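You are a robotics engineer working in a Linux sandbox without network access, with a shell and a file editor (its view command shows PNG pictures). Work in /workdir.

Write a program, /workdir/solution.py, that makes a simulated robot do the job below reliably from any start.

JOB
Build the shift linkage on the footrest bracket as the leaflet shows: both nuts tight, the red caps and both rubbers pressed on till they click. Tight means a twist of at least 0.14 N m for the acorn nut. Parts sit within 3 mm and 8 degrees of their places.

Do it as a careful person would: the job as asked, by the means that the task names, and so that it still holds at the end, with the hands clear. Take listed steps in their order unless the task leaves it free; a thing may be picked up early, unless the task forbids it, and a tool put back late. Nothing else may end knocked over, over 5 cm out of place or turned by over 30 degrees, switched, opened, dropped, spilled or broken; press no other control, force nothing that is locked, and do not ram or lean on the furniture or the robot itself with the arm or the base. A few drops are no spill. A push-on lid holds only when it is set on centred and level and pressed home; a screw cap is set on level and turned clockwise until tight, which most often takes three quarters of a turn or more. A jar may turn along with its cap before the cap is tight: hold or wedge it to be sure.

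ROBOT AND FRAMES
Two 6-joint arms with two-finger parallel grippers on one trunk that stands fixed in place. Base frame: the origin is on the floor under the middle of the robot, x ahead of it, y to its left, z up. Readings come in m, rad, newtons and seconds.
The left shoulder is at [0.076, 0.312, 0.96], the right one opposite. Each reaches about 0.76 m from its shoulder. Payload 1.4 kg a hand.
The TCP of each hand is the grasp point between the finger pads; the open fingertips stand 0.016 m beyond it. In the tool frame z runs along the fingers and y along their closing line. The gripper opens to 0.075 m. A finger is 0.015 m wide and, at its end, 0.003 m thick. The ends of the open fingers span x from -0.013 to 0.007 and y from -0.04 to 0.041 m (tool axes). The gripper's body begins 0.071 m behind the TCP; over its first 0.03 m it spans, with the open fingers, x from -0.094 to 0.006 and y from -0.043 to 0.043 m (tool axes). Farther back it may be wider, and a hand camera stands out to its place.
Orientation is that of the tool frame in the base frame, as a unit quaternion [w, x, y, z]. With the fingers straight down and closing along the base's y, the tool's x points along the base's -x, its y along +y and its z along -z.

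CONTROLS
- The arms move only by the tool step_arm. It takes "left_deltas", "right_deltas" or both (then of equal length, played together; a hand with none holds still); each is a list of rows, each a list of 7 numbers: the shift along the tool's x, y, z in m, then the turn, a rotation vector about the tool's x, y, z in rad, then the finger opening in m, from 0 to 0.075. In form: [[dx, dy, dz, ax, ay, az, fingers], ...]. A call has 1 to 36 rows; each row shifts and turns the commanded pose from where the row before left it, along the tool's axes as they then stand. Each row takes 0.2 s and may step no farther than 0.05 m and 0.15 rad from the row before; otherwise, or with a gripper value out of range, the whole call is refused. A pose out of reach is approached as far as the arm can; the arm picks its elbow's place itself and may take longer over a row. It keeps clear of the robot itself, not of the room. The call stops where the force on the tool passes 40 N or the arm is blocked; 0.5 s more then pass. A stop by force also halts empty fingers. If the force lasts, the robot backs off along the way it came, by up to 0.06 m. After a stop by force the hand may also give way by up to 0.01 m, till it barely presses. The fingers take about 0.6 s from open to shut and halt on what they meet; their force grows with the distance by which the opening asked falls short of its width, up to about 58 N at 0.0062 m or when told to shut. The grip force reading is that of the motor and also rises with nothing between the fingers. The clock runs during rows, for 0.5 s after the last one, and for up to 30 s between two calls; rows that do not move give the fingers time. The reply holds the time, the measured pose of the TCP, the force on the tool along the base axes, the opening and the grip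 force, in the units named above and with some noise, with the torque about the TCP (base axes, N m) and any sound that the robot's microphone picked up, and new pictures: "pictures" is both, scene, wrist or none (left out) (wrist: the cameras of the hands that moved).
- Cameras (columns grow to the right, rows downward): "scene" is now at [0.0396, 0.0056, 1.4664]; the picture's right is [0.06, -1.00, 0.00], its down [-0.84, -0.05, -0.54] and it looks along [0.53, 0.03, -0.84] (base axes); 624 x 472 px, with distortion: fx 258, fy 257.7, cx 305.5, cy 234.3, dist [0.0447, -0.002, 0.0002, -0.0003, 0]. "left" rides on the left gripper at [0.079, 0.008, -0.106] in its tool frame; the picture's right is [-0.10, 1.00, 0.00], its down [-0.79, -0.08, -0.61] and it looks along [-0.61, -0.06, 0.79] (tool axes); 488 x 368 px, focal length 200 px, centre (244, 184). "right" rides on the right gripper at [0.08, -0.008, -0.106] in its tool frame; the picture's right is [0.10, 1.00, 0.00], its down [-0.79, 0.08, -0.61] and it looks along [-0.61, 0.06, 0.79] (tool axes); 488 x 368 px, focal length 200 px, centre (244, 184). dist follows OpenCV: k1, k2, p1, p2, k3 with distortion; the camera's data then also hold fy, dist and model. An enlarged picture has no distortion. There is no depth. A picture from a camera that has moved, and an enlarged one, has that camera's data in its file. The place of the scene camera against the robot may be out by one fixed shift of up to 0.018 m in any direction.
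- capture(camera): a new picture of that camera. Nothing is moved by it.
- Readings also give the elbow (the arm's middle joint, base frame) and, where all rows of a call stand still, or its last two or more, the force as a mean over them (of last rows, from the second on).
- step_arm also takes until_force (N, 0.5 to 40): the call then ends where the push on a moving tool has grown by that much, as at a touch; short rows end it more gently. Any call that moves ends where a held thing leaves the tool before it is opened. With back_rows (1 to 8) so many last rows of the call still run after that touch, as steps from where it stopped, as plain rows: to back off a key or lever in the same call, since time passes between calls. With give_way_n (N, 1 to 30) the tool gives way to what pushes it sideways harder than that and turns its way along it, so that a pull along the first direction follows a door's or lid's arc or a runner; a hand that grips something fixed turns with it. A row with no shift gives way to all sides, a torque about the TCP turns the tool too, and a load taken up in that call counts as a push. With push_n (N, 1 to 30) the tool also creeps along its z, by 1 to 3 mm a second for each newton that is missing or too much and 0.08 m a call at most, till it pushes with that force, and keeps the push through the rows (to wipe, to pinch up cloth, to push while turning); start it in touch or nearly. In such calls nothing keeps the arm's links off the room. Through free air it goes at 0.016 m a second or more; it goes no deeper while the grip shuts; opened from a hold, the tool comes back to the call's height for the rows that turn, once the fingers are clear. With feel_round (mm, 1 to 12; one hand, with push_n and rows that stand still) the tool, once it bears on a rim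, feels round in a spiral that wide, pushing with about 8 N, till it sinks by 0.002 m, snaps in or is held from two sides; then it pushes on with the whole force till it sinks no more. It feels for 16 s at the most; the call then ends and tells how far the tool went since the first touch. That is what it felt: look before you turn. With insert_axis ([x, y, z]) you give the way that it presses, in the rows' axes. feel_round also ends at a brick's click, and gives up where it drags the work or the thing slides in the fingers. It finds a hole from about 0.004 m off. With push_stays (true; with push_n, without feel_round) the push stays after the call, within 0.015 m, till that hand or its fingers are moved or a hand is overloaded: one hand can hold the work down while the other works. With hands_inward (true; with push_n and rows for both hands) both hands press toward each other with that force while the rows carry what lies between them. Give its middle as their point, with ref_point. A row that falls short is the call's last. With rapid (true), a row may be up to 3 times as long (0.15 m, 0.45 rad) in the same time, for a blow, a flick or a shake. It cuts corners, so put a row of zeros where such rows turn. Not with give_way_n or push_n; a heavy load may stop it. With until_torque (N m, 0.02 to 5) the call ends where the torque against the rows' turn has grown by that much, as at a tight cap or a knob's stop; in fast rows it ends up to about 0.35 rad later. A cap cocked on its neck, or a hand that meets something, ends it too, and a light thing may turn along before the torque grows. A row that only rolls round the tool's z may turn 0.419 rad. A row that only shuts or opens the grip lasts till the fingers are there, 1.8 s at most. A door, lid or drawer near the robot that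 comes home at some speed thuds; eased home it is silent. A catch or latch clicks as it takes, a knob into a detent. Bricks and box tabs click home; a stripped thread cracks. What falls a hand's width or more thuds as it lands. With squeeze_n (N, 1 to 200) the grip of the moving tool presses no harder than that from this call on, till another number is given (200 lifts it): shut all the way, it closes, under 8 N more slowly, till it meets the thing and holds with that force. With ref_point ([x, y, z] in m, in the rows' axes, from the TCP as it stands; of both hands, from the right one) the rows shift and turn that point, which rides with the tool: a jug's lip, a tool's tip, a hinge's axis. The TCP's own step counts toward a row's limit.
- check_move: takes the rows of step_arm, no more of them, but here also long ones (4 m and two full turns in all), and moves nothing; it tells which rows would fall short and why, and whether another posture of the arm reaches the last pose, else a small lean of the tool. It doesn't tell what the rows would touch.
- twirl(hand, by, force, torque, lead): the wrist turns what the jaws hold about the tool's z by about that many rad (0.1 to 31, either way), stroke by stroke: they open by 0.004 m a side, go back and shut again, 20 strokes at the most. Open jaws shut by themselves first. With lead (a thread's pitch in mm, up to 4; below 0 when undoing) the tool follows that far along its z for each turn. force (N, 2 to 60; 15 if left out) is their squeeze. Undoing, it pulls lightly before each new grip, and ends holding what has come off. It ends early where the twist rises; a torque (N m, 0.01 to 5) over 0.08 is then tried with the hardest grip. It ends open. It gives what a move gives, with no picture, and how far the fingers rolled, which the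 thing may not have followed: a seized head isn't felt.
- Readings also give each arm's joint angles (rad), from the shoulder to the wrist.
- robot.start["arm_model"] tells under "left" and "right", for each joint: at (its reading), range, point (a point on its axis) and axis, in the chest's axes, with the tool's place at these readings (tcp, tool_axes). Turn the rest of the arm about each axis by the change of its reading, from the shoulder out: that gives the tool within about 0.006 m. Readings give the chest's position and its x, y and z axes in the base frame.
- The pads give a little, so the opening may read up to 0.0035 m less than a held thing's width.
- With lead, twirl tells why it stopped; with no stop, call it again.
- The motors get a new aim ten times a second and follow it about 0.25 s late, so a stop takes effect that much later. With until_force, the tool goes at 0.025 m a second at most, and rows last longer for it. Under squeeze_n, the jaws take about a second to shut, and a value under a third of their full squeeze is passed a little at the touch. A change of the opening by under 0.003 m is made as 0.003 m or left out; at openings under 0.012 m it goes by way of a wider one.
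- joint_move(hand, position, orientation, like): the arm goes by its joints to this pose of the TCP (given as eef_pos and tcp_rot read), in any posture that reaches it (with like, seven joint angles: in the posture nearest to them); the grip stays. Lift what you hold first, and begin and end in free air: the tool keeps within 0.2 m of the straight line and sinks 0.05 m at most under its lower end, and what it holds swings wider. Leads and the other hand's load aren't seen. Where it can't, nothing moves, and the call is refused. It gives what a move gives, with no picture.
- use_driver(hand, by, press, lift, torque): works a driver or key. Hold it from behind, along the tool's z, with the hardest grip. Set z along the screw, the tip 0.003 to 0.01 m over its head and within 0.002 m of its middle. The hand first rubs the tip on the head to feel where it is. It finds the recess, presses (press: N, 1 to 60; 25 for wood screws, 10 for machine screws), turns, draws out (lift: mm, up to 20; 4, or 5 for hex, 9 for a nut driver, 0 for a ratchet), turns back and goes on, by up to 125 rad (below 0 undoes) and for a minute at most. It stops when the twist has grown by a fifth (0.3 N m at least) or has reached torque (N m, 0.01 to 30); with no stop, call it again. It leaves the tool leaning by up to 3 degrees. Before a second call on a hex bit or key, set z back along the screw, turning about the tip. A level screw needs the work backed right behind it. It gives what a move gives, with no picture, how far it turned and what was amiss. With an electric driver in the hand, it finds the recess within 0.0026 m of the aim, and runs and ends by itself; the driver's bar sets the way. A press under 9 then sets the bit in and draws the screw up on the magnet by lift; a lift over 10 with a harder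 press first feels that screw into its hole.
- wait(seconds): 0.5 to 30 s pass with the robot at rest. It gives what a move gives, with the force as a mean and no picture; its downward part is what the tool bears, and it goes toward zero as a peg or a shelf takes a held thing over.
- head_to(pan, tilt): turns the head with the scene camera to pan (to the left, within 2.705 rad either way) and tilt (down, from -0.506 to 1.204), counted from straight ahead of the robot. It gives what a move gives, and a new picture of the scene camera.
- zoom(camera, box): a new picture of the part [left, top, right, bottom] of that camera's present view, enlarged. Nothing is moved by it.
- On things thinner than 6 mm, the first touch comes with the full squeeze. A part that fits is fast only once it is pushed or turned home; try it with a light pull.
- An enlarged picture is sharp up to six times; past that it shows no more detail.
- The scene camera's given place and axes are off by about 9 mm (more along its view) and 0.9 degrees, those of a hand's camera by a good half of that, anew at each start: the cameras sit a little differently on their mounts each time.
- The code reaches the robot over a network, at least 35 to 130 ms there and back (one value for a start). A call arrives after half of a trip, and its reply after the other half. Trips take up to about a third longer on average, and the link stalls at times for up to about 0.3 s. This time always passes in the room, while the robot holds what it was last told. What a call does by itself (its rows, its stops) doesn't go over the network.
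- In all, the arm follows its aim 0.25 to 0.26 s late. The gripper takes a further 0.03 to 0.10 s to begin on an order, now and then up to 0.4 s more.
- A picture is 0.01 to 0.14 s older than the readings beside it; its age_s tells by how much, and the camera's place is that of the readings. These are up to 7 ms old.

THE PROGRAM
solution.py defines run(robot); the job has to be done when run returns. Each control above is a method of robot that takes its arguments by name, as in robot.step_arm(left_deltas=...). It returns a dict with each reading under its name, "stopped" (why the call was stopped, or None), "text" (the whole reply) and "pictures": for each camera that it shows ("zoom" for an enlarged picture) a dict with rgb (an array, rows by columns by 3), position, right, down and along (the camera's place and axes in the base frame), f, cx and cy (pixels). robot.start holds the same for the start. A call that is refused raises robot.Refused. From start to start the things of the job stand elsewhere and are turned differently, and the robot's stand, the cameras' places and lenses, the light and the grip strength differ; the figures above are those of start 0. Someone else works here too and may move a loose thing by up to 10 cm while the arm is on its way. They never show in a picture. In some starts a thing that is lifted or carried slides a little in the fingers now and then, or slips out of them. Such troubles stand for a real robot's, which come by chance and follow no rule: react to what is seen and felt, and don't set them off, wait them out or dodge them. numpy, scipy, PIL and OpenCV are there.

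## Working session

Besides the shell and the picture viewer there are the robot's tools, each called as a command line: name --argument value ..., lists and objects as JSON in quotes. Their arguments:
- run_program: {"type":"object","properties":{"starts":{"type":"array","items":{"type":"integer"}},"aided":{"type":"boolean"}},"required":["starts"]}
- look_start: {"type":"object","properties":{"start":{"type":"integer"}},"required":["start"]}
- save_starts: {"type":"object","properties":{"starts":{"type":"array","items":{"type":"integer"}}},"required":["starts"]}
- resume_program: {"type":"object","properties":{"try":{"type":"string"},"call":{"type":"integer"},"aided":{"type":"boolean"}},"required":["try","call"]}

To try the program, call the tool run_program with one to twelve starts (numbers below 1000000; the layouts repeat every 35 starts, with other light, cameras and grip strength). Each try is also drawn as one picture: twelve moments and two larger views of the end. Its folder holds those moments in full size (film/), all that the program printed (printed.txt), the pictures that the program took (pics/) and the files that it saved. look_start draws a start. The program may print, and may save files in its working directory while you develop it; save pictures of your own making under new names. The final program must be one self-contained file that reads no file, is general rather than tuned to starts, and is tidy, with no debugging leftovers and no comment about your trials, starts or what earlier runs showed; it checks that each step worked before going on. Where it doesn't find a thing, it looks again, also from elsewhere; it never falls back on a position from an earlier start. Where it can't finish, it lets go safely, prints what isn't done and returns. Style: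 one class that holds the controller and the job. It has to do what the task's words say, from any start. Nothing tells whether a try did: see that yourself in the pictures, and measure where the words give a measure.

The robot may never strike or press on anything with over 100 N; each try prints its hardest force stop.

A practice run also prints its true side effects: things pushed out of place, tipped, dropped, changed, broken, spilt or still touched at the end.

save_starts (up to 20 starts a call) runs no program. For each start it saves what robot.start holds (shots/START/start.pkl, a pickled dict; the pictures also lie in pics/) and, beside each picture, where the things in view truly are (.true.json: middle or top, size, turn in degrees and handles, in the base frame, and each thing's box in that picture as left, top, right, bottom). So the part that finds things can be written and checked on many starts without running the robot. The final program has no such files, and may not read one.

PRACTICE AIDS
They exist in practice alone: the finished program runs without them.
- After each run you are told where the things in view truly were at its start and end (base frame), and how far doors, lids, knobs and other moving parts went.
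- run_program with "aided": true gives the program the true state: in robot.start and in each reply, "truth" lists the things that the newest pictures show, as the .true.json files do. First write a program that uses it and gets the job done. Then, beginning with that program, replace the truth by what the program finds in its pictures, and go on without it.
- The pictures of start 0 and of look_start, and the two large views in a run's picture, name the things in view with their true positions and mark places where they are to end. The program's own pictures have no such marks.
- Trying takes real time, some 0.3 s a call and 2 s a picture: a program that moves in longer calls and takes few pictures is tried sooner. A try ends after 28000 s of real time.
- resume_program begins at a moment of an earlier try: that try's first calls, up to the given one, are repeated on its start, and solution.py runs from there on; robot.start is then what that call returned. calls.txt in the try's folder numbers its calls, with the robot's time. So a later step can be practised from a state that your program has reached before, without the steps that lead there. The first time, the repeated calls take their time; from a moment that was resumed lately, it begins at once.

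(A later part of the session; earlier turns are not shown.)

```bash
cd /workdir; cat src/a_geom.py src/b_shape.py src/c_parts.py
```

```text
"""Builds the shift linkage on the footrest bracket with two arms and three cameras.

Lengths are in mm and angles in rad. Poses are 4 x 4 matrices in the work frame, which has its
origin on the tray floor under the middle of the bracket, y along the bracket and z up.
"""
import re
from itertools import product
from types import SimpleNamespace as Record

import cv2
import numpy as np
from scipy.spatial.transform import Rotation

DEG = np.pi / 180
EX, EY, EZ = np.eye(3)
EYE = np.eye(4)
HANDS = ("left", "right")


# ---------------------------------------------------------------- rigid motions

def unit(v):
    return v / np.maximum(np.linalg.norm(v, axis=-1, keepdims=True), 1e-12)


def rot(vector):
    vector = np.array(vector, float)
    return Rotation.from_rotvec(vector.reshape(-1, 3)).as_matrix().reshape(*vector.shape, 3)


def rotvec(R):
    return Rotation.from_matrix(np.array(R).reshape(-1, 3, 3)).as_rotvec().reshape(R.shape[:-1])


def pose(p=(0, 0, 0), R=np.eye(3)):
    p = np.asarray(p, float)
    T = np.zeros((*np.broadcast_shapes(p.shape[:-1], R.shape[:-2]), 4, 4))
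    T[..., :3, :3], T[..., :3, 3], T[..., 3, 3] = R, p, 1
    return T


def turn(axis, angle):
    return pose(R=rot(np.multiply.outer(angle, axis)))


def inv(T):
    R = np.swapaxes(T[..., :3, :3], -1, -2)
    return pose(-(R @ T[..., :3, 3:])[..., 0], R)


def apply(T, points):
    points = np.asarray(points, float)
    shift = T[..., :3, 3] if points.ndim == 1 else T[..., None, :3, 3]
    return points @ np.swapaxes(T[..., :3, :3], -1, -2) + shift


def nudged(T, step):
    """T shifted, and turned about its own origin, by a step along the outer axes."""
    return pose(T[..., :3, 3] + step[..., :3], rot(step[..., 3:]) @ T[..., :3, :3])


def gap(A, B):
    """The step that nudges A into B."""
    R = B[..., :3, :3] @ np.swapaxes(A[..., :3, :3], -1, -2)
    return np.concatenate([B[..., :3, 3] - A[..., :3, 3], rotvec(R)], -1)


def raised(T, height):
    return pose(np.multiply.outer(height, EZ)) @ T


def wrap(angle, period=2 * np.pi):
    return (angle + period / 2) % period - period / 2


def angle_about(axis, a, b):
    def dot(u, v):
        return (u * v).sum(-1)
    return np.arctan2(dot(np.cross(a, b), axis), dot(a, b) - dot(a, axis) * dot(b, axis))


def heading(T):
    return np.arctan2(T[..., 1, 0], T[..., 0, 0])


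def downward(yaw, lean=0.0):
    """Fingers down with the camera on the side opposite yaw; they lean toward yaw by lean."""
    return turn(EZ, yaw) @ turn(EY, np.pi - np.asarray(lean))


# ---------------------------------------------------------------- arm kinematics

def make_chain(model, chest):
    used = [0, 1, 3, 4, 5, 6]
    points = (np.array(model["point"])[used] + chest) * 1000
    axes = unit(np.array(model["axis"])[used])
    axes[2] = axes[3] = axes[1]
    tool = pose((np.array(model["tcp"]) + chest) * 1000,
                Rotation.from_matrix(np.transpose(model["tool_axes"])).as_matrix())
    wrist = points[5] + axes[5] * ((points[4] - points[5]) @ axes[5])
    return Record(at=np.array(model["at"])[used], limits=np.array(model["range"])[used],
                  points=points, axes=axes, tool=tool, wrist=wrist)


def forward(chain, q):
    """Tool poses and Jacobians for joint angles."""
    T, axes, points = EYE, [], []
    for axis, point, angle in zip(chain.axes, chain.points, np.moveaxis(q - chain.at, -1, 0)):
        T = T @ pose(point) @ turn(axis, angle) @ pose(-point)
        axes.append(T[..., :3, :3] @ axis)
        points.append(apply(T, point))
    T = T @ chain.tool
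    columns = [np.concatenate([np.cross(a, T[..., :3, 3] - p), a], -1) for a, p in zip(axes, points)]
    return T, np.stack(columns, -1)


def backward(chain, T):
    """Joint angles for tool poses; the elbow's is NaN where the arm is too short."""
    p, a = chain.points, chain.axes
    out = unit(np.cross(a[1], EZ))
    out *= np.sign(out @ (chain.wrist - p[0]))
    up = np.cross(a[1], out)

    def flat(v):
        return v @ out + 1j * (v @ up)

    M = T @ inv(chain.tool)
    swing = angle_about(a[0], out, apply(M, chain.wrist) - p[0])
    M = pose(p[0]) @ turn(a[0], -swing) @ pose(-p[0]) @ M
    roll_axis = M[..., :3, :3] @ a[5]
    bend_axis = unit(np.cross(a[1], roll_axis)) * np.sign(np.cross(a[1], a[5]) @ a[4])
    pitch = np.angle(flat(bend_axis) / flat(a[4]))
    reach = flat(apply(M, chain.wrist) - p[1]) - flat(chain.wrist - p[3]) * np.exp(1j * pitch)
    upper, fore = flat(p[2] - p[1]), flat(p[3] - p[2])
    with np.errstate(invalid="ignore"):
        fold = np.arccos((abs(reach) ** 2 - abs(upper) ** 2 - abs(fore) ** 2) / (2 * abs(upper * fore)))
    elbow = fold * np.sign(np.angle(fore / upper)) - np.angle(fore / upper)
    shoulder = np.angle(reach) - np.angle(upper + fore * np.exp(1j * elbow))
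    R = rot(np.multiply.outer(pitch, a[1]))
    bend = angle_about(bend_axis, R @ a[5], roll_axis)
    roll = angle_about(roll_axis, bend_axis, M[..., :3, :3] @ a[4])
    q = chain.at + np.stack([swing, shoulder, elbow, pitch - shoulder - elbow, bend, roll], -1)
    middle = chain.limits.mean(1)
    return middle + wrap(q - middle)


def joint_room(chain, q):
    """How far the nearest joint is from its limit."""
    room = np.minimum(q - chain.limits[:, 0], chain.limits[:, 1] - q)
    return np.nan_to_num(room, nan=-1.0).min(-1)


# ---------------------------------------------------------------- shapes

def circle(radius, at=(0, 0), corners=32, span=(0, 360)):
    angles = np.linspace(*span, corners, endpoint=span != (0, 360)) * DEG
    return np.c_[np.cos(angles), np.sin(angles)] * radius + at


def rectangle(length, width, at=(0, 0), radius=0):
    corners = np.array([[1, 1], [-1, 1], [-1, -1], [1, -1]]) * [length / 2 - radius, width / 2 - radius]
    if not radius:
        return corners + at
    return np.vstack([circle(radius, c + at, 6, (90 * k, 90 * k + 90)) for k, c in enumerate(corners)])


def solid(outline, low, high, top=None, at=EYE, rims="lh", bore=False, sides=True):
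    """A convex outline drawn up from low to high. rims names the ends that show as edges."""
    count = len(outline)
    A = np.c_[outline, np.full(count, low)]
    B = np.c_[outline if top is None else top, np.full(count, high)]
    A2, B2, up = np.roll(A, -1, 0), np.roll(B, -1, 0), np.tile(EZ, (count, 1))
    normals = unit(np.cross(A2 - A + B2 - B, B - A))
    before = np.roll(normals, 1, 0)
    edges = [np.zeros((0, 13))]
    if "l" in rims:
        edges.append(np.c_[A, A2, -up if bore else normals, -up, np.zeros(count)])
    if "h" in rims:
        edges.append(np.c_[B, B2, up if bore else normals, up, np.zeros(count)])
    if sides and not bore:
        edges.append(np.c_[A, B, normals, before, (normals * before).sum(1) > 0.85])
    edges, R = np.vstack(edges), at[:3, :3]
    faces = np.vstack([normals, -EZ, EZ]) @ R.T
    corners = apply(at, np.vstack([A, B]))
    middle = corners.mean(0)
    return Record(
        edges=np.c_[apply(at, edges[:, :3]), apply(at, edges[:, 3:6]),
                    edges[:, 6:9] @ R.T, edges[:, 9:12] @ R.T, edges[:, 12]],
        faces=faces, offsets=(faces * apply(at, np.vstack([A, A[0], B[0]]))).sum(1), bore=bore,
        corners=corners, middle=middle, radius=np.linalg.norm(corners - middle, axis=1).max())


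def cylinder(radius, low, high, centre=(0, 0), top=None, corners=32, **options):
    top = None if top is None else circle(top, centre, corners)
    return solid(circle(radius, centre, corners), low, high, top, **options)


def dome(radius, low, high, centre=(0, 0), tiers=5):
    """Half an ellipsoid; the seams between its tiers show only where they lie on its outline."""
    angles = np.linspace(0, 1.45, tiers + 1)
    radii, levels = radius * np.cos(angles), low + (high - low) * np.sin(angles)
    solids = [cylinder(radii[k], *levels[k:k + 2], centre, radii[k + 1], 24, rims="h") for k in range(tiers)]
    for lower, upper in zip(solids, solids[1:] + solids[-1:]):
        lower.edges[:24, 9:12], lower.edges[:24, 12] = upper.faces[:24], 1
    return solids


def stud(radius, low, high, centre, chamfer):
    return [cylinder(radius, low, high - chamfer, centre, corners=20, rims=""),
            cylinder(radius, high - chamfer, high, centre, radius - chamfer, 20, rims="h")]


def bar(length, half_width, height, direction):
    outline = np.vstack([[12, -half_width], circle(half_width, (length, 0), 9, (-90, 90)), [12, half_width]])
    return solid(outline, 0, height, at=turn(EZ, direction))


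def make_shape(solids, like=None):
    """Solids together with points along their edges."""
    edges = np.vstack([s.edges for s in solids])
    owner = np.concatenate([np.full(len(s.edges), k) for k, s in enumerate(solids)])
    counts = np.maximum(1, np.linalg.norm(edges[:, 3:6] - edges[:, :3], axis=1).round()).astype(int)
    index = np.repeat(np.arange(len(edges)), counts)
    share = np.concatenate([(np.arange(n) + 0.5) / n for n in counts])
    if like is not None:
        index, share = like.index, like.share
    edges, owner = edges[index], owner[index]
    points = edges[:, :3] + (edges[:, 3:6] - edges[:, :3]) * share[:, None]
    keep = np.ones(len(points), bool)
    for k, s in enumerate(solids):
        if not s.bore and like is None:
            depth = points @ s.faces.T - s.offsets
            buried = (depth < 0.05).all(1) & ((depth > -0.3).sum(1) <= 1)
            keep &= ~(buried & (owner != k) & ~np.array([o.bore for o in solids])[owner])
    edges = edges[keep]
    return Record(solids=[s for s in solids if not s.bore], points=points[keep], index=index[keep], share=share[keep],
                  along=unit(edges[:, 3:6] - edges[:, :3]), normals=(edges[:, 6:9], edges[:, 9:12]),
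                  smooth=edges[:, 12] > 0)


def hidden(shape, eye, points, slack=0.15):
    """Which points the shape covers, seen from eye; a negative slack widens the shape."""
    rays = points - eye
    lengths = (rays * rays).sum(1)
    covered = np.zeros(len(points), bool)
    for s in shape.solids:
        share = np.clip(rays @ (s.middle - eye) / lengths, 0, 1)
        miss = eye + share[:, None] * rays - s.middle
        near = np.flatnonzero(((miss * miss).sum(1) < (s.radius + 2) ** 2) & ~covered)
        if len(near):
            speed = rays[near] @ s.faces.T
            with np.errstate(all="ignore"):
                meet = (s.offsets - slack - s.faces @ eye) / speed
            enter = np.maximum(np.where(speed < 0, meet, 0).max(1), 0)
            covered[near] = enter < np.minimum(np.where(speed >= 0, meet, 1).min(1), 1)
    return covered


# ---------------------------------------------------------------- the station, the parts, the hand

PIVOT, SHAFT, POST = (-5, 40), (-5, -100), (20, 100)
CRANK = 45
TOE = (75, -30)
TRAY = (-125, 175, -330, 330)
MAT_LEVEL = -4
PERCHES = {"rod": (120, -10, 16), "washer": (-75, 255, 14)}


def casting_outline(inset):
    return np.vstack([circle(21.31 - inset, SHAFT, 10, (181, 354)), circle(23.27 - inset, POST, 10, (-6, 148)),
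                      [inset - 28.56, 44.49]])


def fixture_solids():
    return [
        solid(rectangle(109.41, 269.42), 1.57, 14),
        solid(casting_outline(0), 14, 21.52),
        solid(casting_outline(0), 21.52, 23.90, casting_outline(1.8), rims="", sides=False),
        *[cylinder(16.18, 23.90, 26, centre) for centre in (PIVOT, SHAFT, POST)],
        *[cylinder(7.02, 23.90, 27.06, (0, y), corners=6, rims="h", sides=False) for y in (-5, -55)],
        *stud(5.05, 26, 55.77, PIVOT, 0.98),
        solid(rectangle(12.12, 12.12, SHAFT), 26, 42.67, rims="h"),
        *stud(5.05, 42.67, 55.77, SHAFT, 0.98),
        *stud(8.85, 26, 106.57, POST, 1.90),
        solid(rectangle(35.03, 169.97, (120, -10)), 1.57, 8),
        *[solid(rectangle(25.78, 19.76, (120, y)), 8, 16.05, rims="h") for y in (60, -80)],
        solid(rectangle(39.91, 39.91, (-75, 255)), 1.57, 8)]


def rim_solids():
    return [cylinder(2.33, -half, half, corners=12, rims="",
                     at=pose([25, 0, 5.02]) @ turn(EZ, yaw * DEG) @ pose([out, 0, 0]) @ turn(EX, np.pi / 2))
            for out, half, yaws in ((147.15, 310, (0, 180)), (327.17, 130, (90, 270))) for yaw in yaws]


def bushing_solids():
    return [cylinder(14, 0, 3.8), cylinder(8.95, 3.8, 15.8), cylinder(5.35, 0, 15.8, bore=True)]


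def lever_solids():
    return [cylinder(17.9, 0, 11.9), cylinder(9.3, 0, 11.9, bore=True),
            bar(CRANK, 7.5, 11.5, np.pi), bar(np.hypot(*TOE), 7.5, 11.5, np.arctan2(*TOE[::-1])),
            *stud(3, 11.5, 27.7, (-CRANK, 0), 0.6), *stud(4.95, 11.5, 48, TOE, 1.3)]


def washer_solids():
    return [cylinder(13.9, 0, 2.9), cylinder(5.9, 0, 2.9, bore=True)]


def arm_solids():
    return [cylinder(15.95, 0, 18.5), solid(rectangle(12.5, 12.5), 0, 18.5, bore=True),
            bar(CRANK, 7.8, 15.5, np.pi), *stud(2.9, 15.5, 32.6, (-CRANK, 0), 0.6)]


def nut_solids():
    return [cylinder(10.95, 0, 10.6, corners=6), cylinder(10.95, 10.6, 10.8, top=10.3, corners=6, rims="h", sides=False),
            *dome(9.15, 10.8, 18.9)]


def rod_solids():
    ends = [(0, 70), (0, -70)]
    return [*[cylinder(8.9, 0, 8, end) for end in ends], *[cylinder(3.4, 0, 8, end, bore=True) for end in ends],
            *[solid(rectangle(7.0, 16, (0, y)), 0.9, 7.1) for y in (54, -54)],
            cylinder(3.2, -46, 46, corners=16, at=pose([0, 0, 4]) @ turn(EX, np.pi / 2), rims="")]


def cap_solids():
    return [cylinder(7.5, 0, 11.7), cylinder(7.5, 11.7, 14, top=1, rims="")]


def rubber_solids(radius, core, bore, chamfer, ribs, neck, lip, length, crown):
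    return [*[cylinder(radius, low, high, corners=24) for low, high in ribs],
            cylinder(chamfer, 0, ribs[0][0], top=radius, corners=24, rims="l"),
            cylinder(core, 1, neck, corners=24, rims=""), cylinder(bore, 0, 10, corners=24, rims="l", bore=True),
            cylinder(core, neck, lip, top=radius, corners=24, rims="h"),
            cylinder(radius, lip, length, top=crown, corners=24, rims="h")]


def peg_rubber_solids():
    ribs = [(1.7, 6.5)] + [(3.05 + 8.66 * k, 6.5 + 8.66 * k) for k in range(1, 9)]
    return rubber_solids(16.95, 15.65, 10.4, 16.1, ribs, 80, 85.2, 87.3, 13.9)


def toe_rubber_solids():
    ribs = [(1.35 + 7.75 * k, 4.5 + 7.75 * k) for k in range(5)]
    return rubber_solids(11, 9.75, 6.4, 10, ribs, 39.4, 41.1, 43.1, 8.1)


FINGER_LAYERS = [  # z, then the back in x and the inner and outer face in y; the front is at x = 6
    (16, -4.74, 0, 2.37), (14, -6.67, 0, 3.05), (4, -16.16, 0, 4.84), (-8, -26.8, 0.63, 6.91),
    (-14, -32.2, 1.02, 8.7), (-22, -39.6, 1.52, 12.11), (-34, -50.12, 2.24, 17.15), (-44, -60.28, 2.86, 21.34)]


def finger_solids(side, opening=0):
    outlines = [np.array([[6, outer], [back, outer], [back, inner], [6, inner]])[::side] * [1, side]
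                + [0, side * opening / 2] for _, back, inner, outer in FINGER_LAYERS]
    return [solid(outlines[k + 1], FINGER_LAYERS[k + 1][0], FINGER_LAYERS[k][0], outlines[k], rims="" if k else "h")
            for k in range(len(outlines) - 1)]


FIXTURES = make_shape(fixture_solids())
STATION = make_shape(fixture_solids() + rim_solids())
FINGERS = {side: make_shape(finger_solids(side)) for side in (1, -1)}
PALM = make_shape([solid(rectangle(100, 130, (-44, 0)), -200, -44)])


def hand_screens(opening):
    return [(FINGERS[side], pose([0, side * opening / 2, 0]), -0.7) for side in (1, -1)] + [(PALM, EYE, -0.7)]


def box_points(low, high, spacing):
    axes = [np.linspace(a, b, int(np.ceil((b - a) / spacing)) + 1) for a, b in zip(low, high)]
    points = np.array(list(product(*axes)))
    return points[(np.isclose(points, low) | np.isclose(points, high)).any(1)]


BODY_POINTS = np.vstack([box_points((-100, -55, -100), (8, 55, -53), 24),
                         box_points((-80, -38, -240), (-8, 38, -120), 40),
                         apply(pose([79.5, 0, -106]) @ turn(EY, -0.66), box_points((-60, -21, -14), (13, 21, 13), 22))])


def finger_points():
    layers, points = np.array(FINGER_LAYERS)[::-1], []
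    for z in (16, 11, 5, -2, -10, -19, -28, -37, -45):
        back, inner, outer = (np.interp(z, layers[:, 0], layers[:, k]) for k in (1, 2, 3))
        points += product(np.linspace(back, 6, int((6 - back) / (7 if z > -5 else 12)) + 2),
                          np.outer([-1, 1], [inner + 0.01, outer]).ravel(), [z])
    return np.array(points)


HAND_POINTS = np.vstack([finger_points(), BODY_POINTS])
HAND_MARGINS = np.digitize(-HAND_POINTS[:, 2], [5, 40])


def hand_points(opening):
    outward = np.sign(HAND_POINTS[:, 1:2]) * (HAND_POINTS[:, 2:] > -50) * EY
    return HAND_POINTS + np.multiply.outer(opening, outward) / 2


def rest(width, tips, yaws=(0,), spots=((0, 0),), leans=(-20, -10, 0, 10, 20, 30, 38, 45), lying=EYE, rolls=(EYE,)):
    """A way in which a part stands or lies on level ground, with the grips that take it from there.

    Of the fingertips' heights and their spots, the earlier ones are preferred.
    """
    grips, costs = [], []
    for (i, tip), (j, spot), yaw, lean, roll in product(enumerate(tips), enumerate(spots), yaws, leans, rolls):
        fingers = roll @ pose([*spot, tip + 0.8 * bool(lean)]) @ downward(yaw * DEG, lean * DEG)
        grips.append(inv(lying) @ fingers @ pose([-0.5 - 7 * np.sin(lean * DEG), 0, -16]))
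        costs.append(0.5 * i + 0.3 * j + 2 * (1 + fingers[2, 2]))
    return Record(pose=lying, widths=np.full(len(grips), width), grips=np.array(grips), costs=np.array(costs))


def joined(a, b):
    """One rest with the grips of two; those of the second are a last resort."""
    return Record(pose=a.pose, widths=np.r_[a.widths, b.widths], grips=np.vstack([a.grips, b.grips]),
                  costs=np.r_[a.costs, b.costs + 1.5])


def on_side(axis_height, length):
    return pose([-length / 2, 0, axis_height]) @ turn(EY, np.pi / 2)


def both_ways(*yaws):
    return [yaw + half for yaw in yaws for half in (0, 180)]


ROUND = 24


def turns(count):
    return turn(EZ, np.arange(count) * 2 * np.pi / count)


def make_kind(solids, symmetry, squeeze, *rests):
    """A kind of part; grips in which the open hand would touch it are left out."""
    shape = make_shape(solids)
    for way in rests:
        way.lying = abs(way.pose[2, 2]) < 0.5
        way.turned = symmetry < ROUND or way.lying
        points = apply(way.grips, hand_points(way.widths + 10))
        free = np.all([(points @ s.faces.T - s.offsets > 2).any(-1)
                       | (np.linalg.norm(points - s.middle, axis=-1) > s.radius + 2) for s in shape.solids], (0, 2))
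        way.grips, way.widths, way.costs = way.grips[free], way.widths[free], way.costs[free]
    return Record(shape=shape, symmetry=symmetry, squeeze=squeeze, rests=rests)


ROD_ROLLS = pose([0, 0, 4]) @ turn(EY, np.arange(-40, 41, 10) * DEG) @ pose([0, 0, -4])
KINDS = {
    "bushing": make_kind(bushing_solids(), ROUND, 30, rest(17.6, [6.5])),
    "lever": make_kind(lever_solids(), 1, 45, rest(35.7, [2.5, 5], both_ways(-40, -25, -10, 5, 20))),
    "washer": make_kind(washer_solids(), ROUND, 25, rest(27.6, [-2.5, 0.5], leans=(-10, 0, 10, 20))),
    "arm": make_kind(arm_solids(), 1, 45, rest(31.7, [5, 9], both_ways(-40, -20, 0, 20, 40))),
    "nut": make_kind(nut_solids(), 6, 30, rest(19, [2.5, 5])),
    "rod": make_kind(rod_solids(), 2, 45, rest(6.2, [-2, 0.5], [-90], [(0, 0), (0, 18), (0, -18), (0, 34), (0, -34)],
                                               leans=(-10, 0, 10, 20, 30), rolls=ROD_ROLLS)),
    "cap": make_kind(cap_solids(), ROUND, 12, rest(14.9, [3, 5.5, 7.5])),
    "peg rubber": make_kind(peg_rubber_solids(), ROUND, 20,
                            rest(33, [4, 9, 12], both_ways(0), [(12, 0), (24, 0), (0, 0)], lying=on_side(16.3, 87)), rest(33, [58])),
    "toe rubber": make_kind(toe_rubber_solids(), ROUND, 15,
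                            joined(rest(21, [2, 5], both_ways(0), [(3, 0), (9, 0)], lying=on_side(10.5, 43)),
                                   rest(43, [2, 6, 9], both_ways(90), lying=on_side(10.5, 43))), rest(21, [22])),
}


def make_part(kind, T, way=None):
    return Record(kind=kind, shape=KINDS[kind].shape, pose=T, way=way, score=0.0, merit=0.0, doubt=None, astray=None,
                  fast=False)


def mouth(part, T):
    """Where the part's hole opens, in the tool frame that T leads to; of the rod's eyes, the one by the camera."""
    ends = [[0, 70, 4], [0, -70, 4]] if part.kind == "rod" else [[0, 0, 4]]
    return max(apply(T @ part.pose, ends), key=lambda point: point[0])


def ground_level(x, y):
    return 0 if TRAY[0] < x < TRAY[1] and TRAY[2] < y < TRAY[3] else MAT_LEVEL
```

```bash
cd /workdir; cat src/d_vision.py src/e_find.py
```

```text
# ---------------------------------------------------------------- matching shapes to pictures

def make_view(picture):
    axes = np.transpose([picture[name] for name in ("right", "down", "along")])
    rgb = np.asarray(picture["rgb"])
    return Record(rgb=rgb, f=picture["f"], centre=np.array([picture["cx"], picture["cy"]]) - 0.5,
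                  size=np.array(rgb.shape[1::-1]), maps={},
                  pose=pose(np.array(picture["position"]) * 1000, Rotation.from_matrix(axes).as_matrix()),
                  tones=cv2.GaussianBlur(np.sqrt(rgb.astype(np.float32) + 8) * 16, (0, 0), 0.8))


def project(view, points):
    return points[..., :2] / np.maximum(points[..., 2:], 1e-3) * view.f + view.centre


def in_frame(view, pixels, margin=3):
    return ((pixels > margin) & (pixels < view.size - 1 - margin)).all(-1)


def moved(screens, T):
    return [(shape, T @ place, slack) for shape, place, slack in screens]


def outline(view, shape, T, screens=(), spacing=4):
    """Visible edge points of a shape at T (camera frame): indices, pixels and normals."""
    eye = inv(T)[:3, 3]
    front, front2 = (((eye - shape.points) * n).sum(1) > 0 for n in shape.normals)
    index = np.flatnonzero(np.where(shape.smooth, front != front2, front | front2))
    points = apply(T, shape.points[index])
    pixels = project(view, points)
    normals = unit(project(view, points + 0.1 * shape.along[index] @ T[:3, :3].T) - pixels)[:, ::-1] * [1, -1]
    cells = np.c_[pixels // spacing, np.arctan2(*normals.T) % np.pi // 0.8] @ [1e6, 1e2, 1]
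    keep = np.flatnonzero(in_frame(view, pixels) & (points[:, 2] > 10))
    keep = keep[~hidden(shape, eye, shape.points[index[keep]])]
    keep = keep[np.unique(cells[keep], return_index=True)[1]]
    for screen, place, slack in screens:
        back = inv(place)
        keep = keep[~hidden(screen, back[:3, 3], apply(back, points[keep]), slack)]
    return index[keep], pixels[keep], normals[keep]


def find_edges(view, pixels, normals, reach):
    """Distance along each normal to the likeliest edge, and that edge's weight."""
    steps = np.arange(-reach - 1, reach + 1.01, 0.5)
    profile = 0
    for side in (-1.5, 0, 1.5):
        spots = (pixels + side * normals[:, ::-1] * [1, -1])[:, None] + steps[:, None] * normals[:, None]
        profile = profile + cv2.remap(view.tones, spots.astype(np.float32), None, cv2.INTER_LINEAR,
                                      borderMode=cv2.BORDER_REPLICATE)
    slope = np.linalg.norm(profile[:, 2:] - profile[:, :-2], axis=2) / 3
    a, b, c, steps = slope[:, :-2], slope[:, 1:-1], slope[:, 2:], steps[2:-2]
    merit = np.where((b >= a) & (b > c), np.sqrt(b) * np.exp(-0.5 * (steps / (0.6 * reach)) ** 2), 0)
    best = np.arange(len(pixels)), merit.argmax(1)
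    weight = np.where(merit[best] > 0, np.clip((b[best] - 2.5) / 10, 0, 1), 0)
    shift = steps[best[1]] + 0.25 * (a - c)[best] / np.minimum((a - 2 * b + c)[best], -1e-6)
    return np.where(weight > 0, shift, 0), weight


def edge_maps(view, shrink):
    """How strongly each pixel shows an edge, for twelve directions."""
    if shrink not in view.maps:
        tones = cv2.resize(view.tones, None, fx=1 / shrink, fy=1 / shrink, interpolation=cv2.INTER_AREA)
        gx, gy = (cv2.Sobel(tones, cv2.CV_32F, k, 1 - k, scale=1 / 8) for k in (1, 0))
        xx, xy, yy = (gx * gx).sum(2), (gx * gy).sum(2), (gy * gy).sum(2)
        power = xx + yy + 1e-6
        strength = np.sqrt(power) / (np.sqrt(power) + 5)
        maps = []
        for angle in np.arange(12) * np.pi / 6:
            response = strength * np.maximum(0, ((xx - yy) * np.cos(angle) + 2 * xy * np.sin(angle)) / power) ** 2
            maps.append(cv2.GaussianBlur(response, (0, 0), 1.1) - cv2.GaussianBlur(response, (0, 0), 7))
        view.maps[shrink] = np.array(maps, np.float32)
    return view.maps[shrink]


def best_shift(view, pixels, normals, reach, shrink=1):
    """The shift in pixels, up to reach, that lays an outline best on the picture, and its merit."""
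    maps, r = edge_maps(view, shrink), int(reach / shrink)
    bins = np.round(np.arctan2(normals[:, 1], normals[:, 0]) / np.pi * 12).astype(int) % 12
    total = np.zeros((2 * r + 1, 2 * r + 1), np.float32)
    for (x, y), k in zip((np.round((pixels + 0.5) / shrink - 0.5).astype(int) - r).tolist(), bins):
        patch = maps[k, max(y, 0):max(y + 2 * r + 1, 0), max(x, 0):max(x + 2 * r + 1, 0)]
        top, left = max(-y, 0), max(-x, 0)
        total[top:top + patch.shape[0], left:left + patch.shape[1]] += patch
    row, column = np.unravel_index(total.argmax(), total.shape)
    return np.array([column - r, row - r]) * shrink, float(total[row, column])


def spread(shift, tilt):
    """A pose's covariance from its deviations along and about x, y and z."""
    return np.diag(np.r_[np.broadcast_to(shift, 3), np.broadcast_to(tilt, 3)] ** 2 + 1e-10)


def target(shape, T, doubt=None, riding=False):
    """A shape to match; it rides with the camera's carrier or stands in the work frame."""
    return Record(shape=shape, pose=T, prior=T, doubt=doubt, riding=riding, score=0.0, count=0)


def match(views, carrier, doubt, mount, targets, screens=(), reaches=(6, 4, 3, 2, 2), start=None):
    """Fits the pose of a camera's carrier, and of the targets in doubt, to the pictures' edges.

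    Screens ride with the carrier and only cover things. Returns the carrier's pose and the
    information that the pictures hold about it; targets get their pose and score.
    """
    T = carrier if start is None else start
    loose = [t for t in targets if t.doubt is not None]
    slots = {id(t): slice(6 * k + 6, 6 * k + 12) for k, t in enumerate(loose)}
    priors = np.zeros((6 * len(loose) + 6,) * 2)
    for k, covariance in enumerate([doubt] + [t.doubt for t in loose]):
        priors[6 * k:6 * k + 6, 6 * k:6 * k + 6] = np.linalg.inv(covariance)

    def seen_from(t):
        return inv(mount if t.riding else T @ mount)

    for reach in reaches:
        found = []
        for t in targets:
            others = moved(screens, inv(mount)) + [(o.shape, seen_from(o) @ o.pose, 0.15) for o in targets if o is not t]
            for view in views:
                index, pixels, normals = outline(view, t.shape, seen_from(t) @ t.pose, others)
                if len(index):
                    shift, weight = find_edges(view, pixels, normals, reach)
                    found.append((t, view, index, pixels + shift[:, None] * normals, normals, weight))
        for _ in range(3):
            H = priors.copy()
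            b = priors @ np.concatenate([gap(T, carrier)] + [gap(t.pose, t.prior) for t in loose])
            for t in targets:
                t.score = t.count = 0
            for t, view, index, edges, normals, weight in found:
                V, points = seen_from(t), apply(t.pose, t.shape.points[index])
                P = apply(V, points)
                miss = ((edges - project(view, P)) * normals).sum(1)
                scale = view.f / P[:, 2]
                slope = np.c_[normals, -(normals * P[:, :2]).sum(1) / P[:, 2]] * scale[:, None] @ V[:3, :3]
                J = np.zeros((len(index), len(b)))
                if not t.riding:
                    J[:, :6] = -np.c_[slope, np.cross(points - T[:3, 3], slope)]
                if t.doubt is not None:
                    J[:, slots[id(t)]] = np.c_[slope, np.cross(points - t.pose[:3, 3], slope)]
                trust = weight / (1 + (miss / (0.3 * reach)) ** 2) ** 2 / (0.4 + 0.04 * scale ** 2)
                H += J.T @ (J * trust[:, None])
                b += J.T @ (trust * miss)
                t.score += (weight * (abs(miss) < 0.8 + 0.1 * scale)).sum()
                t.count += len(index)
            step = np.linalg.solve(H, b)
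            T = nudged(T, step[:6])
            for t in loose:
                t.pose = nudged(t.pose, step[slots[id(t)]])
    for t in targets:
        t.score /= max(t.count, 1)
    return T, np.linalg.inv(np.linalg.inv(H)[:6, :6]) - priors[:6, :6]


def sweep(view, shape, guesses, reach, screens=(), shrink=1, keep=4):
    """The best of several guesses (camera frame), each slid across the picture by up to reach pixels."""
    found = []
    for T in guesses:
        index, pixels, normals = outline(view, shape, T, screens, 3 + 2 * shrink)
        if len(index) > 10:
            shift, merit = best_shift(view, pixels, normals, reach, shrink)
            middle = apply(T, shape.points[index]).mean(0)
            shifted = middle + np.r_[shift, 0] * middle[2] / view.f
            found.append((merit / len(index) ** 0.5, pose(R=rot(np.cross(unit(middle), unit(shifted)))) @ T))
    return [T for _, T in sorted(found, key=lambda item: -item[0])[:keep]]


def likely_poses(T, doubt, count):
    draws = np.random.default_rng(0).normal(size=(count // 2, 6)) @ np.linalg.cholesky(doubt).T
    return nudged(T, np.vstack([np.zeros(6), draws, -draws]))


def find_carrier(views, carrier, doubt, mount, targets, screens, guesses, reach, shrink=1):
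    """Like match, from a rough start: the first target, the station, is swept for in the first view."""
    best = (-1, carrier)
    swept = sweep(views[0], targets[0].shape, guesses, reach, moved(screens, inv(mount)), shrink)
    for T in [inv(carrier @ mount), *swept]:
        T, _ = match(views[:1], carrier, doubt, mount, targets[:1], screens, (7, 5, 3, 2), inv(mount @ T))
        best = max(best, (targets[0].score, T), key=lambda item: item[0])
    return match(views, carrier, doubt, mount, targets, screens, (5, 3, 2, 2), best[1])


def find_tool(view, T, doubt, mount, targets, screens):
    """The tool's pose from one wide view; the more it is in doubt, the more guesses are tried."""
    blur = np.sqrt(np.trace(doubt[:3, :3]) + 150 ** 2 * np.trace(doubt[3:, 3:]))
    if blur < 2:
        return match([view], T, doubt, mount, targets, screens, (6, 4, 3))[0]
    guesses = inv(likely_poses(T, 2 * doubt, int(min(5 * blur, 50))) @ mount)
    return find_carrier([view], T, 4 * doubt, mount, targets, screens, guesses, min(4 + 3 * blur, 35))[0]


def refit(views, carrier, mount, lost, targets, screens, doubt):
    """Looks for one of the targets afresh, from many guesses; the carrier's pose is taken as known."""
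    screens = screens + [(t.shape, t.pose if t.riding else inv(carrier) @ t.pose, 0.15)
                         for t in targets if t is not lost]
    tries = [target(lost.shape, lost.pose, doubt, lost.riding) for _ in range(21)]
    for attempt, guess in zip(tries, likely_poses(lost.pose, doubt, 20)):
        attempt.pose = guess
        match(views, carrier, spread(0, 0), mount, [attempt], screens, (6, 4, 2))
    best = max(tries, key=lambda t: t.score * t.count / (t.count + 40) * (1.1 if t is tries[0] else 1))
    lost.pose = lost.prior = best.pose


def along_sight(part, fitted, eye, down):
    """A held part's fitted pose, slid along the line of sight toward where it was gripped.

    Its size in a picture tells its distance poorly, and if it has slid in the fingers, then downward.
    """
    middle = part.shape.points.mean(0)
    spot = apply(fitted, middle)
    ray = spot - eye
    by_grip = ray @ np.linalg.inv(0.5 ** 2 * np.eye(3) + 2 ** 2 * np.outer(down, down))
    by_size = part.shape.points.var(0).sum() / 0.12 ** 2
    return pose(ray * (by_grip @ (apply(part.grip, middle) - spot)) / (by_grip @ ray + by_size)) @ fitted


def find_mount(sightings, nominal):
    """A hand camera's pose on its tool, from views of the fingers at known openings."""
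    mount, doubt, scores = nominal, spread(4, 0.006), []
    for view, opening in sightings:
        fingers = target(make_shape(finger_solids(1, opening) + finger_solids(-1, opening)), EYE)
        guesses = [inv(mount @ pose([0, 0, depth])) for depth in (-8, -4, 0, 4, 8)]
        mount, information = find_carrier([view], mount, doubt, EYE, [fingers], (), guesses, 0.11 * view.f)
        doubt = np.linalg.inv(np.linalg.inv(doubt) + information / 4)
        scores.append(fingers.score)
    return mount, min(scores)


def plan_view(views, camera, area, scale=1.0):
    """The pictures of one camera joined into one that looks straight down on an area."""
    eye = camera[:3, 3]
    flat = pose(eye, np.diag([1.0, -1, -1]))
    size = (np.array([area[1] - area[0], area[3] - area[2]]) * scale).astype(int)
    view = Record(f=scale * eye[2], centre=np.array([eye[0] - area[0], area[3] - eye[1]]) * scale, size=size,
                  pose=flat, maps={}, tones=np.zeros((size[1], size[0], 3), np.float32))
    grid = np.dstack([*np.meshgrid(np.arange(size[0]), np.arange(size[1])), np.zeros(size[::-1])])
    rays = (grid - np.r_[view.centre, -view.f]) @ (inv(camera) @ flat)[:3, :3].T
    for source in views:
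        pixels = project(source, rays).astype(np.float32)
        inside = in_frame(source, pixels) | (source is views[0])
        view.tones[inside] = cv2.remap(source.tones, pixels, None, cv2.INTER_LINEAR,
                                       borderMode=cv2.BORDER_REPLICATE)[inside]
    return view


def silhouette(view, shape, T):
    mask = np.zeros(view.size[::-1], np.uint8)
    for s in shape.solids:
        cv2.fillConvexPoly(mask, cv2.convexHull(project(view, apply(T, s.corners)).round().astype(np.int32)), 1)
    return mask


def grown(image, radius):
    return cv2.dilate(image, cv2.getStructuringElement(cv2.MORPH_ELLIPSE, (2 * radius + 1,) * 2))


def sweep_level(view, camera, part, screens, reach):
    """A part's pose moved and turned on the level to where the view shows it best."""
    middle = apply(part.pose, part.shape.points.mean(0))
    spun = part.way.turned and [-0.2, -0.1, 0, 0.1, 0.2] or [0]
    guesses = [pose(middle) @ turn(EZ, yaw) @ pose(-middle) @ part.pose for yaw in spun]
    eye, found = camera[:3, 3], []
    pixels = reach * view.f / np.linalg.norm(middle - eye)
    for T in sweep(view, part.shape, inv(camera) @ guesses, pixels, screens, keep=2):
        motion = camera @ T @ inv(part.pose)
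        ray = apply(motion, middle) - eye
        found.append(pose(eye + ray * (middle[2] - eye[2]) / ray[2]) @ turn(EZ, heading(motion) * part.way.turned)
                     @ pose(-middle) @ part.pose)
    return found


def log_colours(plan):
    """The plan view's log colours, counted from the grey of the bracket's plate."""
    logs = np.log(np.maximum(plan.tones ** 2 / 256 - 5, 1))
    spots = project(plan, apply(inv(plan.pose), np.linspace([-45, -120, 13], [-45, 120, 13], 60))).astype(int)
    return logs - np.median(logs[spots[:, 1], spots[:, 0]], axis=0)


def ramp(values, zero, one):
    return np.clip((values - zero) / (one - zero), 0, 1).astype(np.float32)


def tint_maps(plan):
    """How much each spot looks like a cap, the bushing, a nut, or anything but the blue tray and green mat."""
    red, green, blue = cv2.split(log_colours(plan))
    glitter = cv2.GaussianBlur(abs(green - cv2.GaussianBlur(green, (0, 0), 2.5)), (0, 0), 1.5)
    strange = ramp(np.maximum(green, blue) - red, 0.2, 0.06)
    return {"cap": ramp(red - green, 0.4, 0.7), "bushing": ramp(green - blue, 0.25, 0.55),
            "nut": ramp(glitter, 0.03, 0.15) * grown(cv2.blur(strange, (3, 3)), 5), "any": strange}


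def bulky(mask):
    """Those regions of a mask that are wider than any part."""
    return cv2.morphologyEx(mask.astype(np.uint8), cv2.MORPH_OPEN, cv2.getStructuringElement(cv2.MORPH_ELLIPSE, (57, 57)))


def clutter_map(plan, tints):
    """Heights of what stands round the tray: the leaflet leans back, and other things are low."""
    x, y = np.meshgrid(*(np.arange(size) + corner for size, corner in zip(MAP_SIZE, MAP_CORNER)))
    pixels = project(plan, apply(inv(plan.pose), np.dstack([x, y, np.full(x.shape, MAT_LEVEL)]))).astype(np.float32)
    strange, yellow = (cv2.remap(cv2.blur(tints[name], (5, 5)), pixels, None, cv2.INTER_NEAREST,
                                 borderMode=cv2.BORDER_REPLICATE) > 0.4 for name in ("any", "bushing"))
    strange &= x > TRAY[1]
    depth = np.maximum.accumulate(bulky(strange & ~yellow) | (x > 200) & (abs(y) > 500), axis=1).cumsum(1)
    heights = np.where(depth > 0, np.minimum(10 + 1.8 * depth, 270), MAT_LEVEL)
    return np.maximum(heights, np.where(bulky(strange) | (abs(y) > 432) & (x > -170), 50, MAT_LEVEL)).astype(np.int16)


def stencil(plan, shape, T):
    """Weights that take the mean inside a shape less the mean round it, and their corner in the plan view."""
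    mask = silhouette(plan, shape, inv(plan.pose) @ T)
    x, y, width, height = cv2.boundingRect(mask)
    mask = np.pad(mask[y:y + height, x:x + width], 6)
    ring = grown(mask, 6) - grown(mask, 1)
    return (mask / max(mask.sum(), 1) - ring / max(ring.sum(), 1)).astype(np.float32), np.array([x, y]) - 6


def best_fit(plan, tint, shape, T, reach):
    """The greatest contrast of a shape in a tint map when it is shifted by up to reach, and its pose there."""
    weights, corner = stencil(plan, shape, T)
    size = np.array(weights.shape[::-1]) + 2 * reach
    patch = cv2.warpAffine(tint, np.c_[np.eye(2), reach - corner], tuple(map(int, size)), flags=cv2.INTER_NEAREST)
    _, contrast, _, best = cv2.minMaxLoc(cv2.matchTemplate(patch, weights, cv2.TM_CCORR))
    scale = (plan.pose[2, 3] - apply(T, shape.points.mean(0))[2]) / plan.f
    return contrast, pose([*(np.array(best) - reach) * [scale, -scale], 0]) @ T


def candidates(plan, tint, kind):
    """Parts at the likeliest few places on the tray and the mat."""
    shape, found = KINDS[kind].shape, []
    for way in KINDS[kind].rests:
        radius = np.linalg.norm(apply(way.pose, shape.points)[:, :2], axis=1).max()
        span = np.pi if way.lying else 2 * np.pi / KINDS[kind].symmetry
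        for x, y, yaw in product((-65, 155), (-330, -110, 110, 330), np.arange(0, span, min(6 / radius, 0.35))):
            found.append((*best_fit(plan, tint, shape, pose([x, y, -1]) @ turn(EZ, yaw) @ way.pose, 112), way))
    parts = []
    for contrast, T, way in sorted(found, key=lambda item: -item[0]):
        spot = apply(T, shape.points.mean(0))
        near = sum(np.linalg.norm(apply(part.pose, shape.points.mean(0)) - spot) < 25 for part in parts)
        if len(parts) < 9 and near < 3 and contrast > 0.2:
            T = raised(T, ground_level(*spot[:2]) + 1)
            parts.append(make_part(kind, best_fit(plan, tint, shape, T, 8)[1], way))
    return parts


def end_for_end(part):
    """The pose of a part that is turned round about the upright through its middle."""
    middle = apply(part.pose, (part.shape.points.min(0) + part.shape.points.max(0)) / 2)
    return pose(middle) @ turn(EZ, np.pi) @ pose(-middle) @ part.pose


def level_doubt(part):
    return spread((4, 4, 0.3), (0.001, 0.001, 0.1 if part.way.turned else 0.001))


def hollowness(view, shape, T):
    """Above zero if the end at a part's origin is shaded like a hole, below if it is even; zero if it faces away."""
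    if unit(inv(T)[:3, 3])[2] > -0.28:
        return 0
    bore = np.linalg.norm(shape.points[:, :2], axis=1).min()
    spots = np.vstack([np.c_[circle(share * bore), np.zeros(32)] for share in (0.3, 0.5, 0.7, 0.85)])
    tones = cv2.remap(view.tones, project(view, apply(T, spots)).astype(np.float32)[None], None, cv2.INTER_LINEAR)
    return np.clip((tones.mean(2).std() - 5.7) / 15, -0.15, 0.15)


def rate(part, plan, tint, views, camera):
    """Fits a loose part to the head camera's close views; its merit counts both edges and tint."""
    spot = apply(inv(camera) @ part.pose, part.shape.points.mean(0))
    view = min(views, key=lambda view: np.linalg.norm(project(view, spot) - view.size / 2))
    guesses = [part.pose, *sweep_level(view, camera, part, (), 9)]
    if part.way.lying:
        guesses = [T @ pose(shift * EZ) for T in (part.pose, end_for_end(part)) for shift in (-4, -2, 0, 2, 4)]
    tries = [target(part.shape, guess, level_doubt(part)) for guess in guesses]
    for attempt in tries:
        match(views, camera, spread(0, 0), EYE, [attempt], reaches=(6, 4, 3, 2))
    ends = [max(half, key=lambda t: t.score) for half in ([tries[:5], tries[5:]] if part.way.lying else [tries])]
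    best = max(ends, key=lambda t: t.score + hollowness(view, part.shape, inv(camera) @ t.pose))
    part.pose = best.pose
    part.merit = best.score + best_fit(plan, tint, part.shape, part.pose, 2)[0]
```

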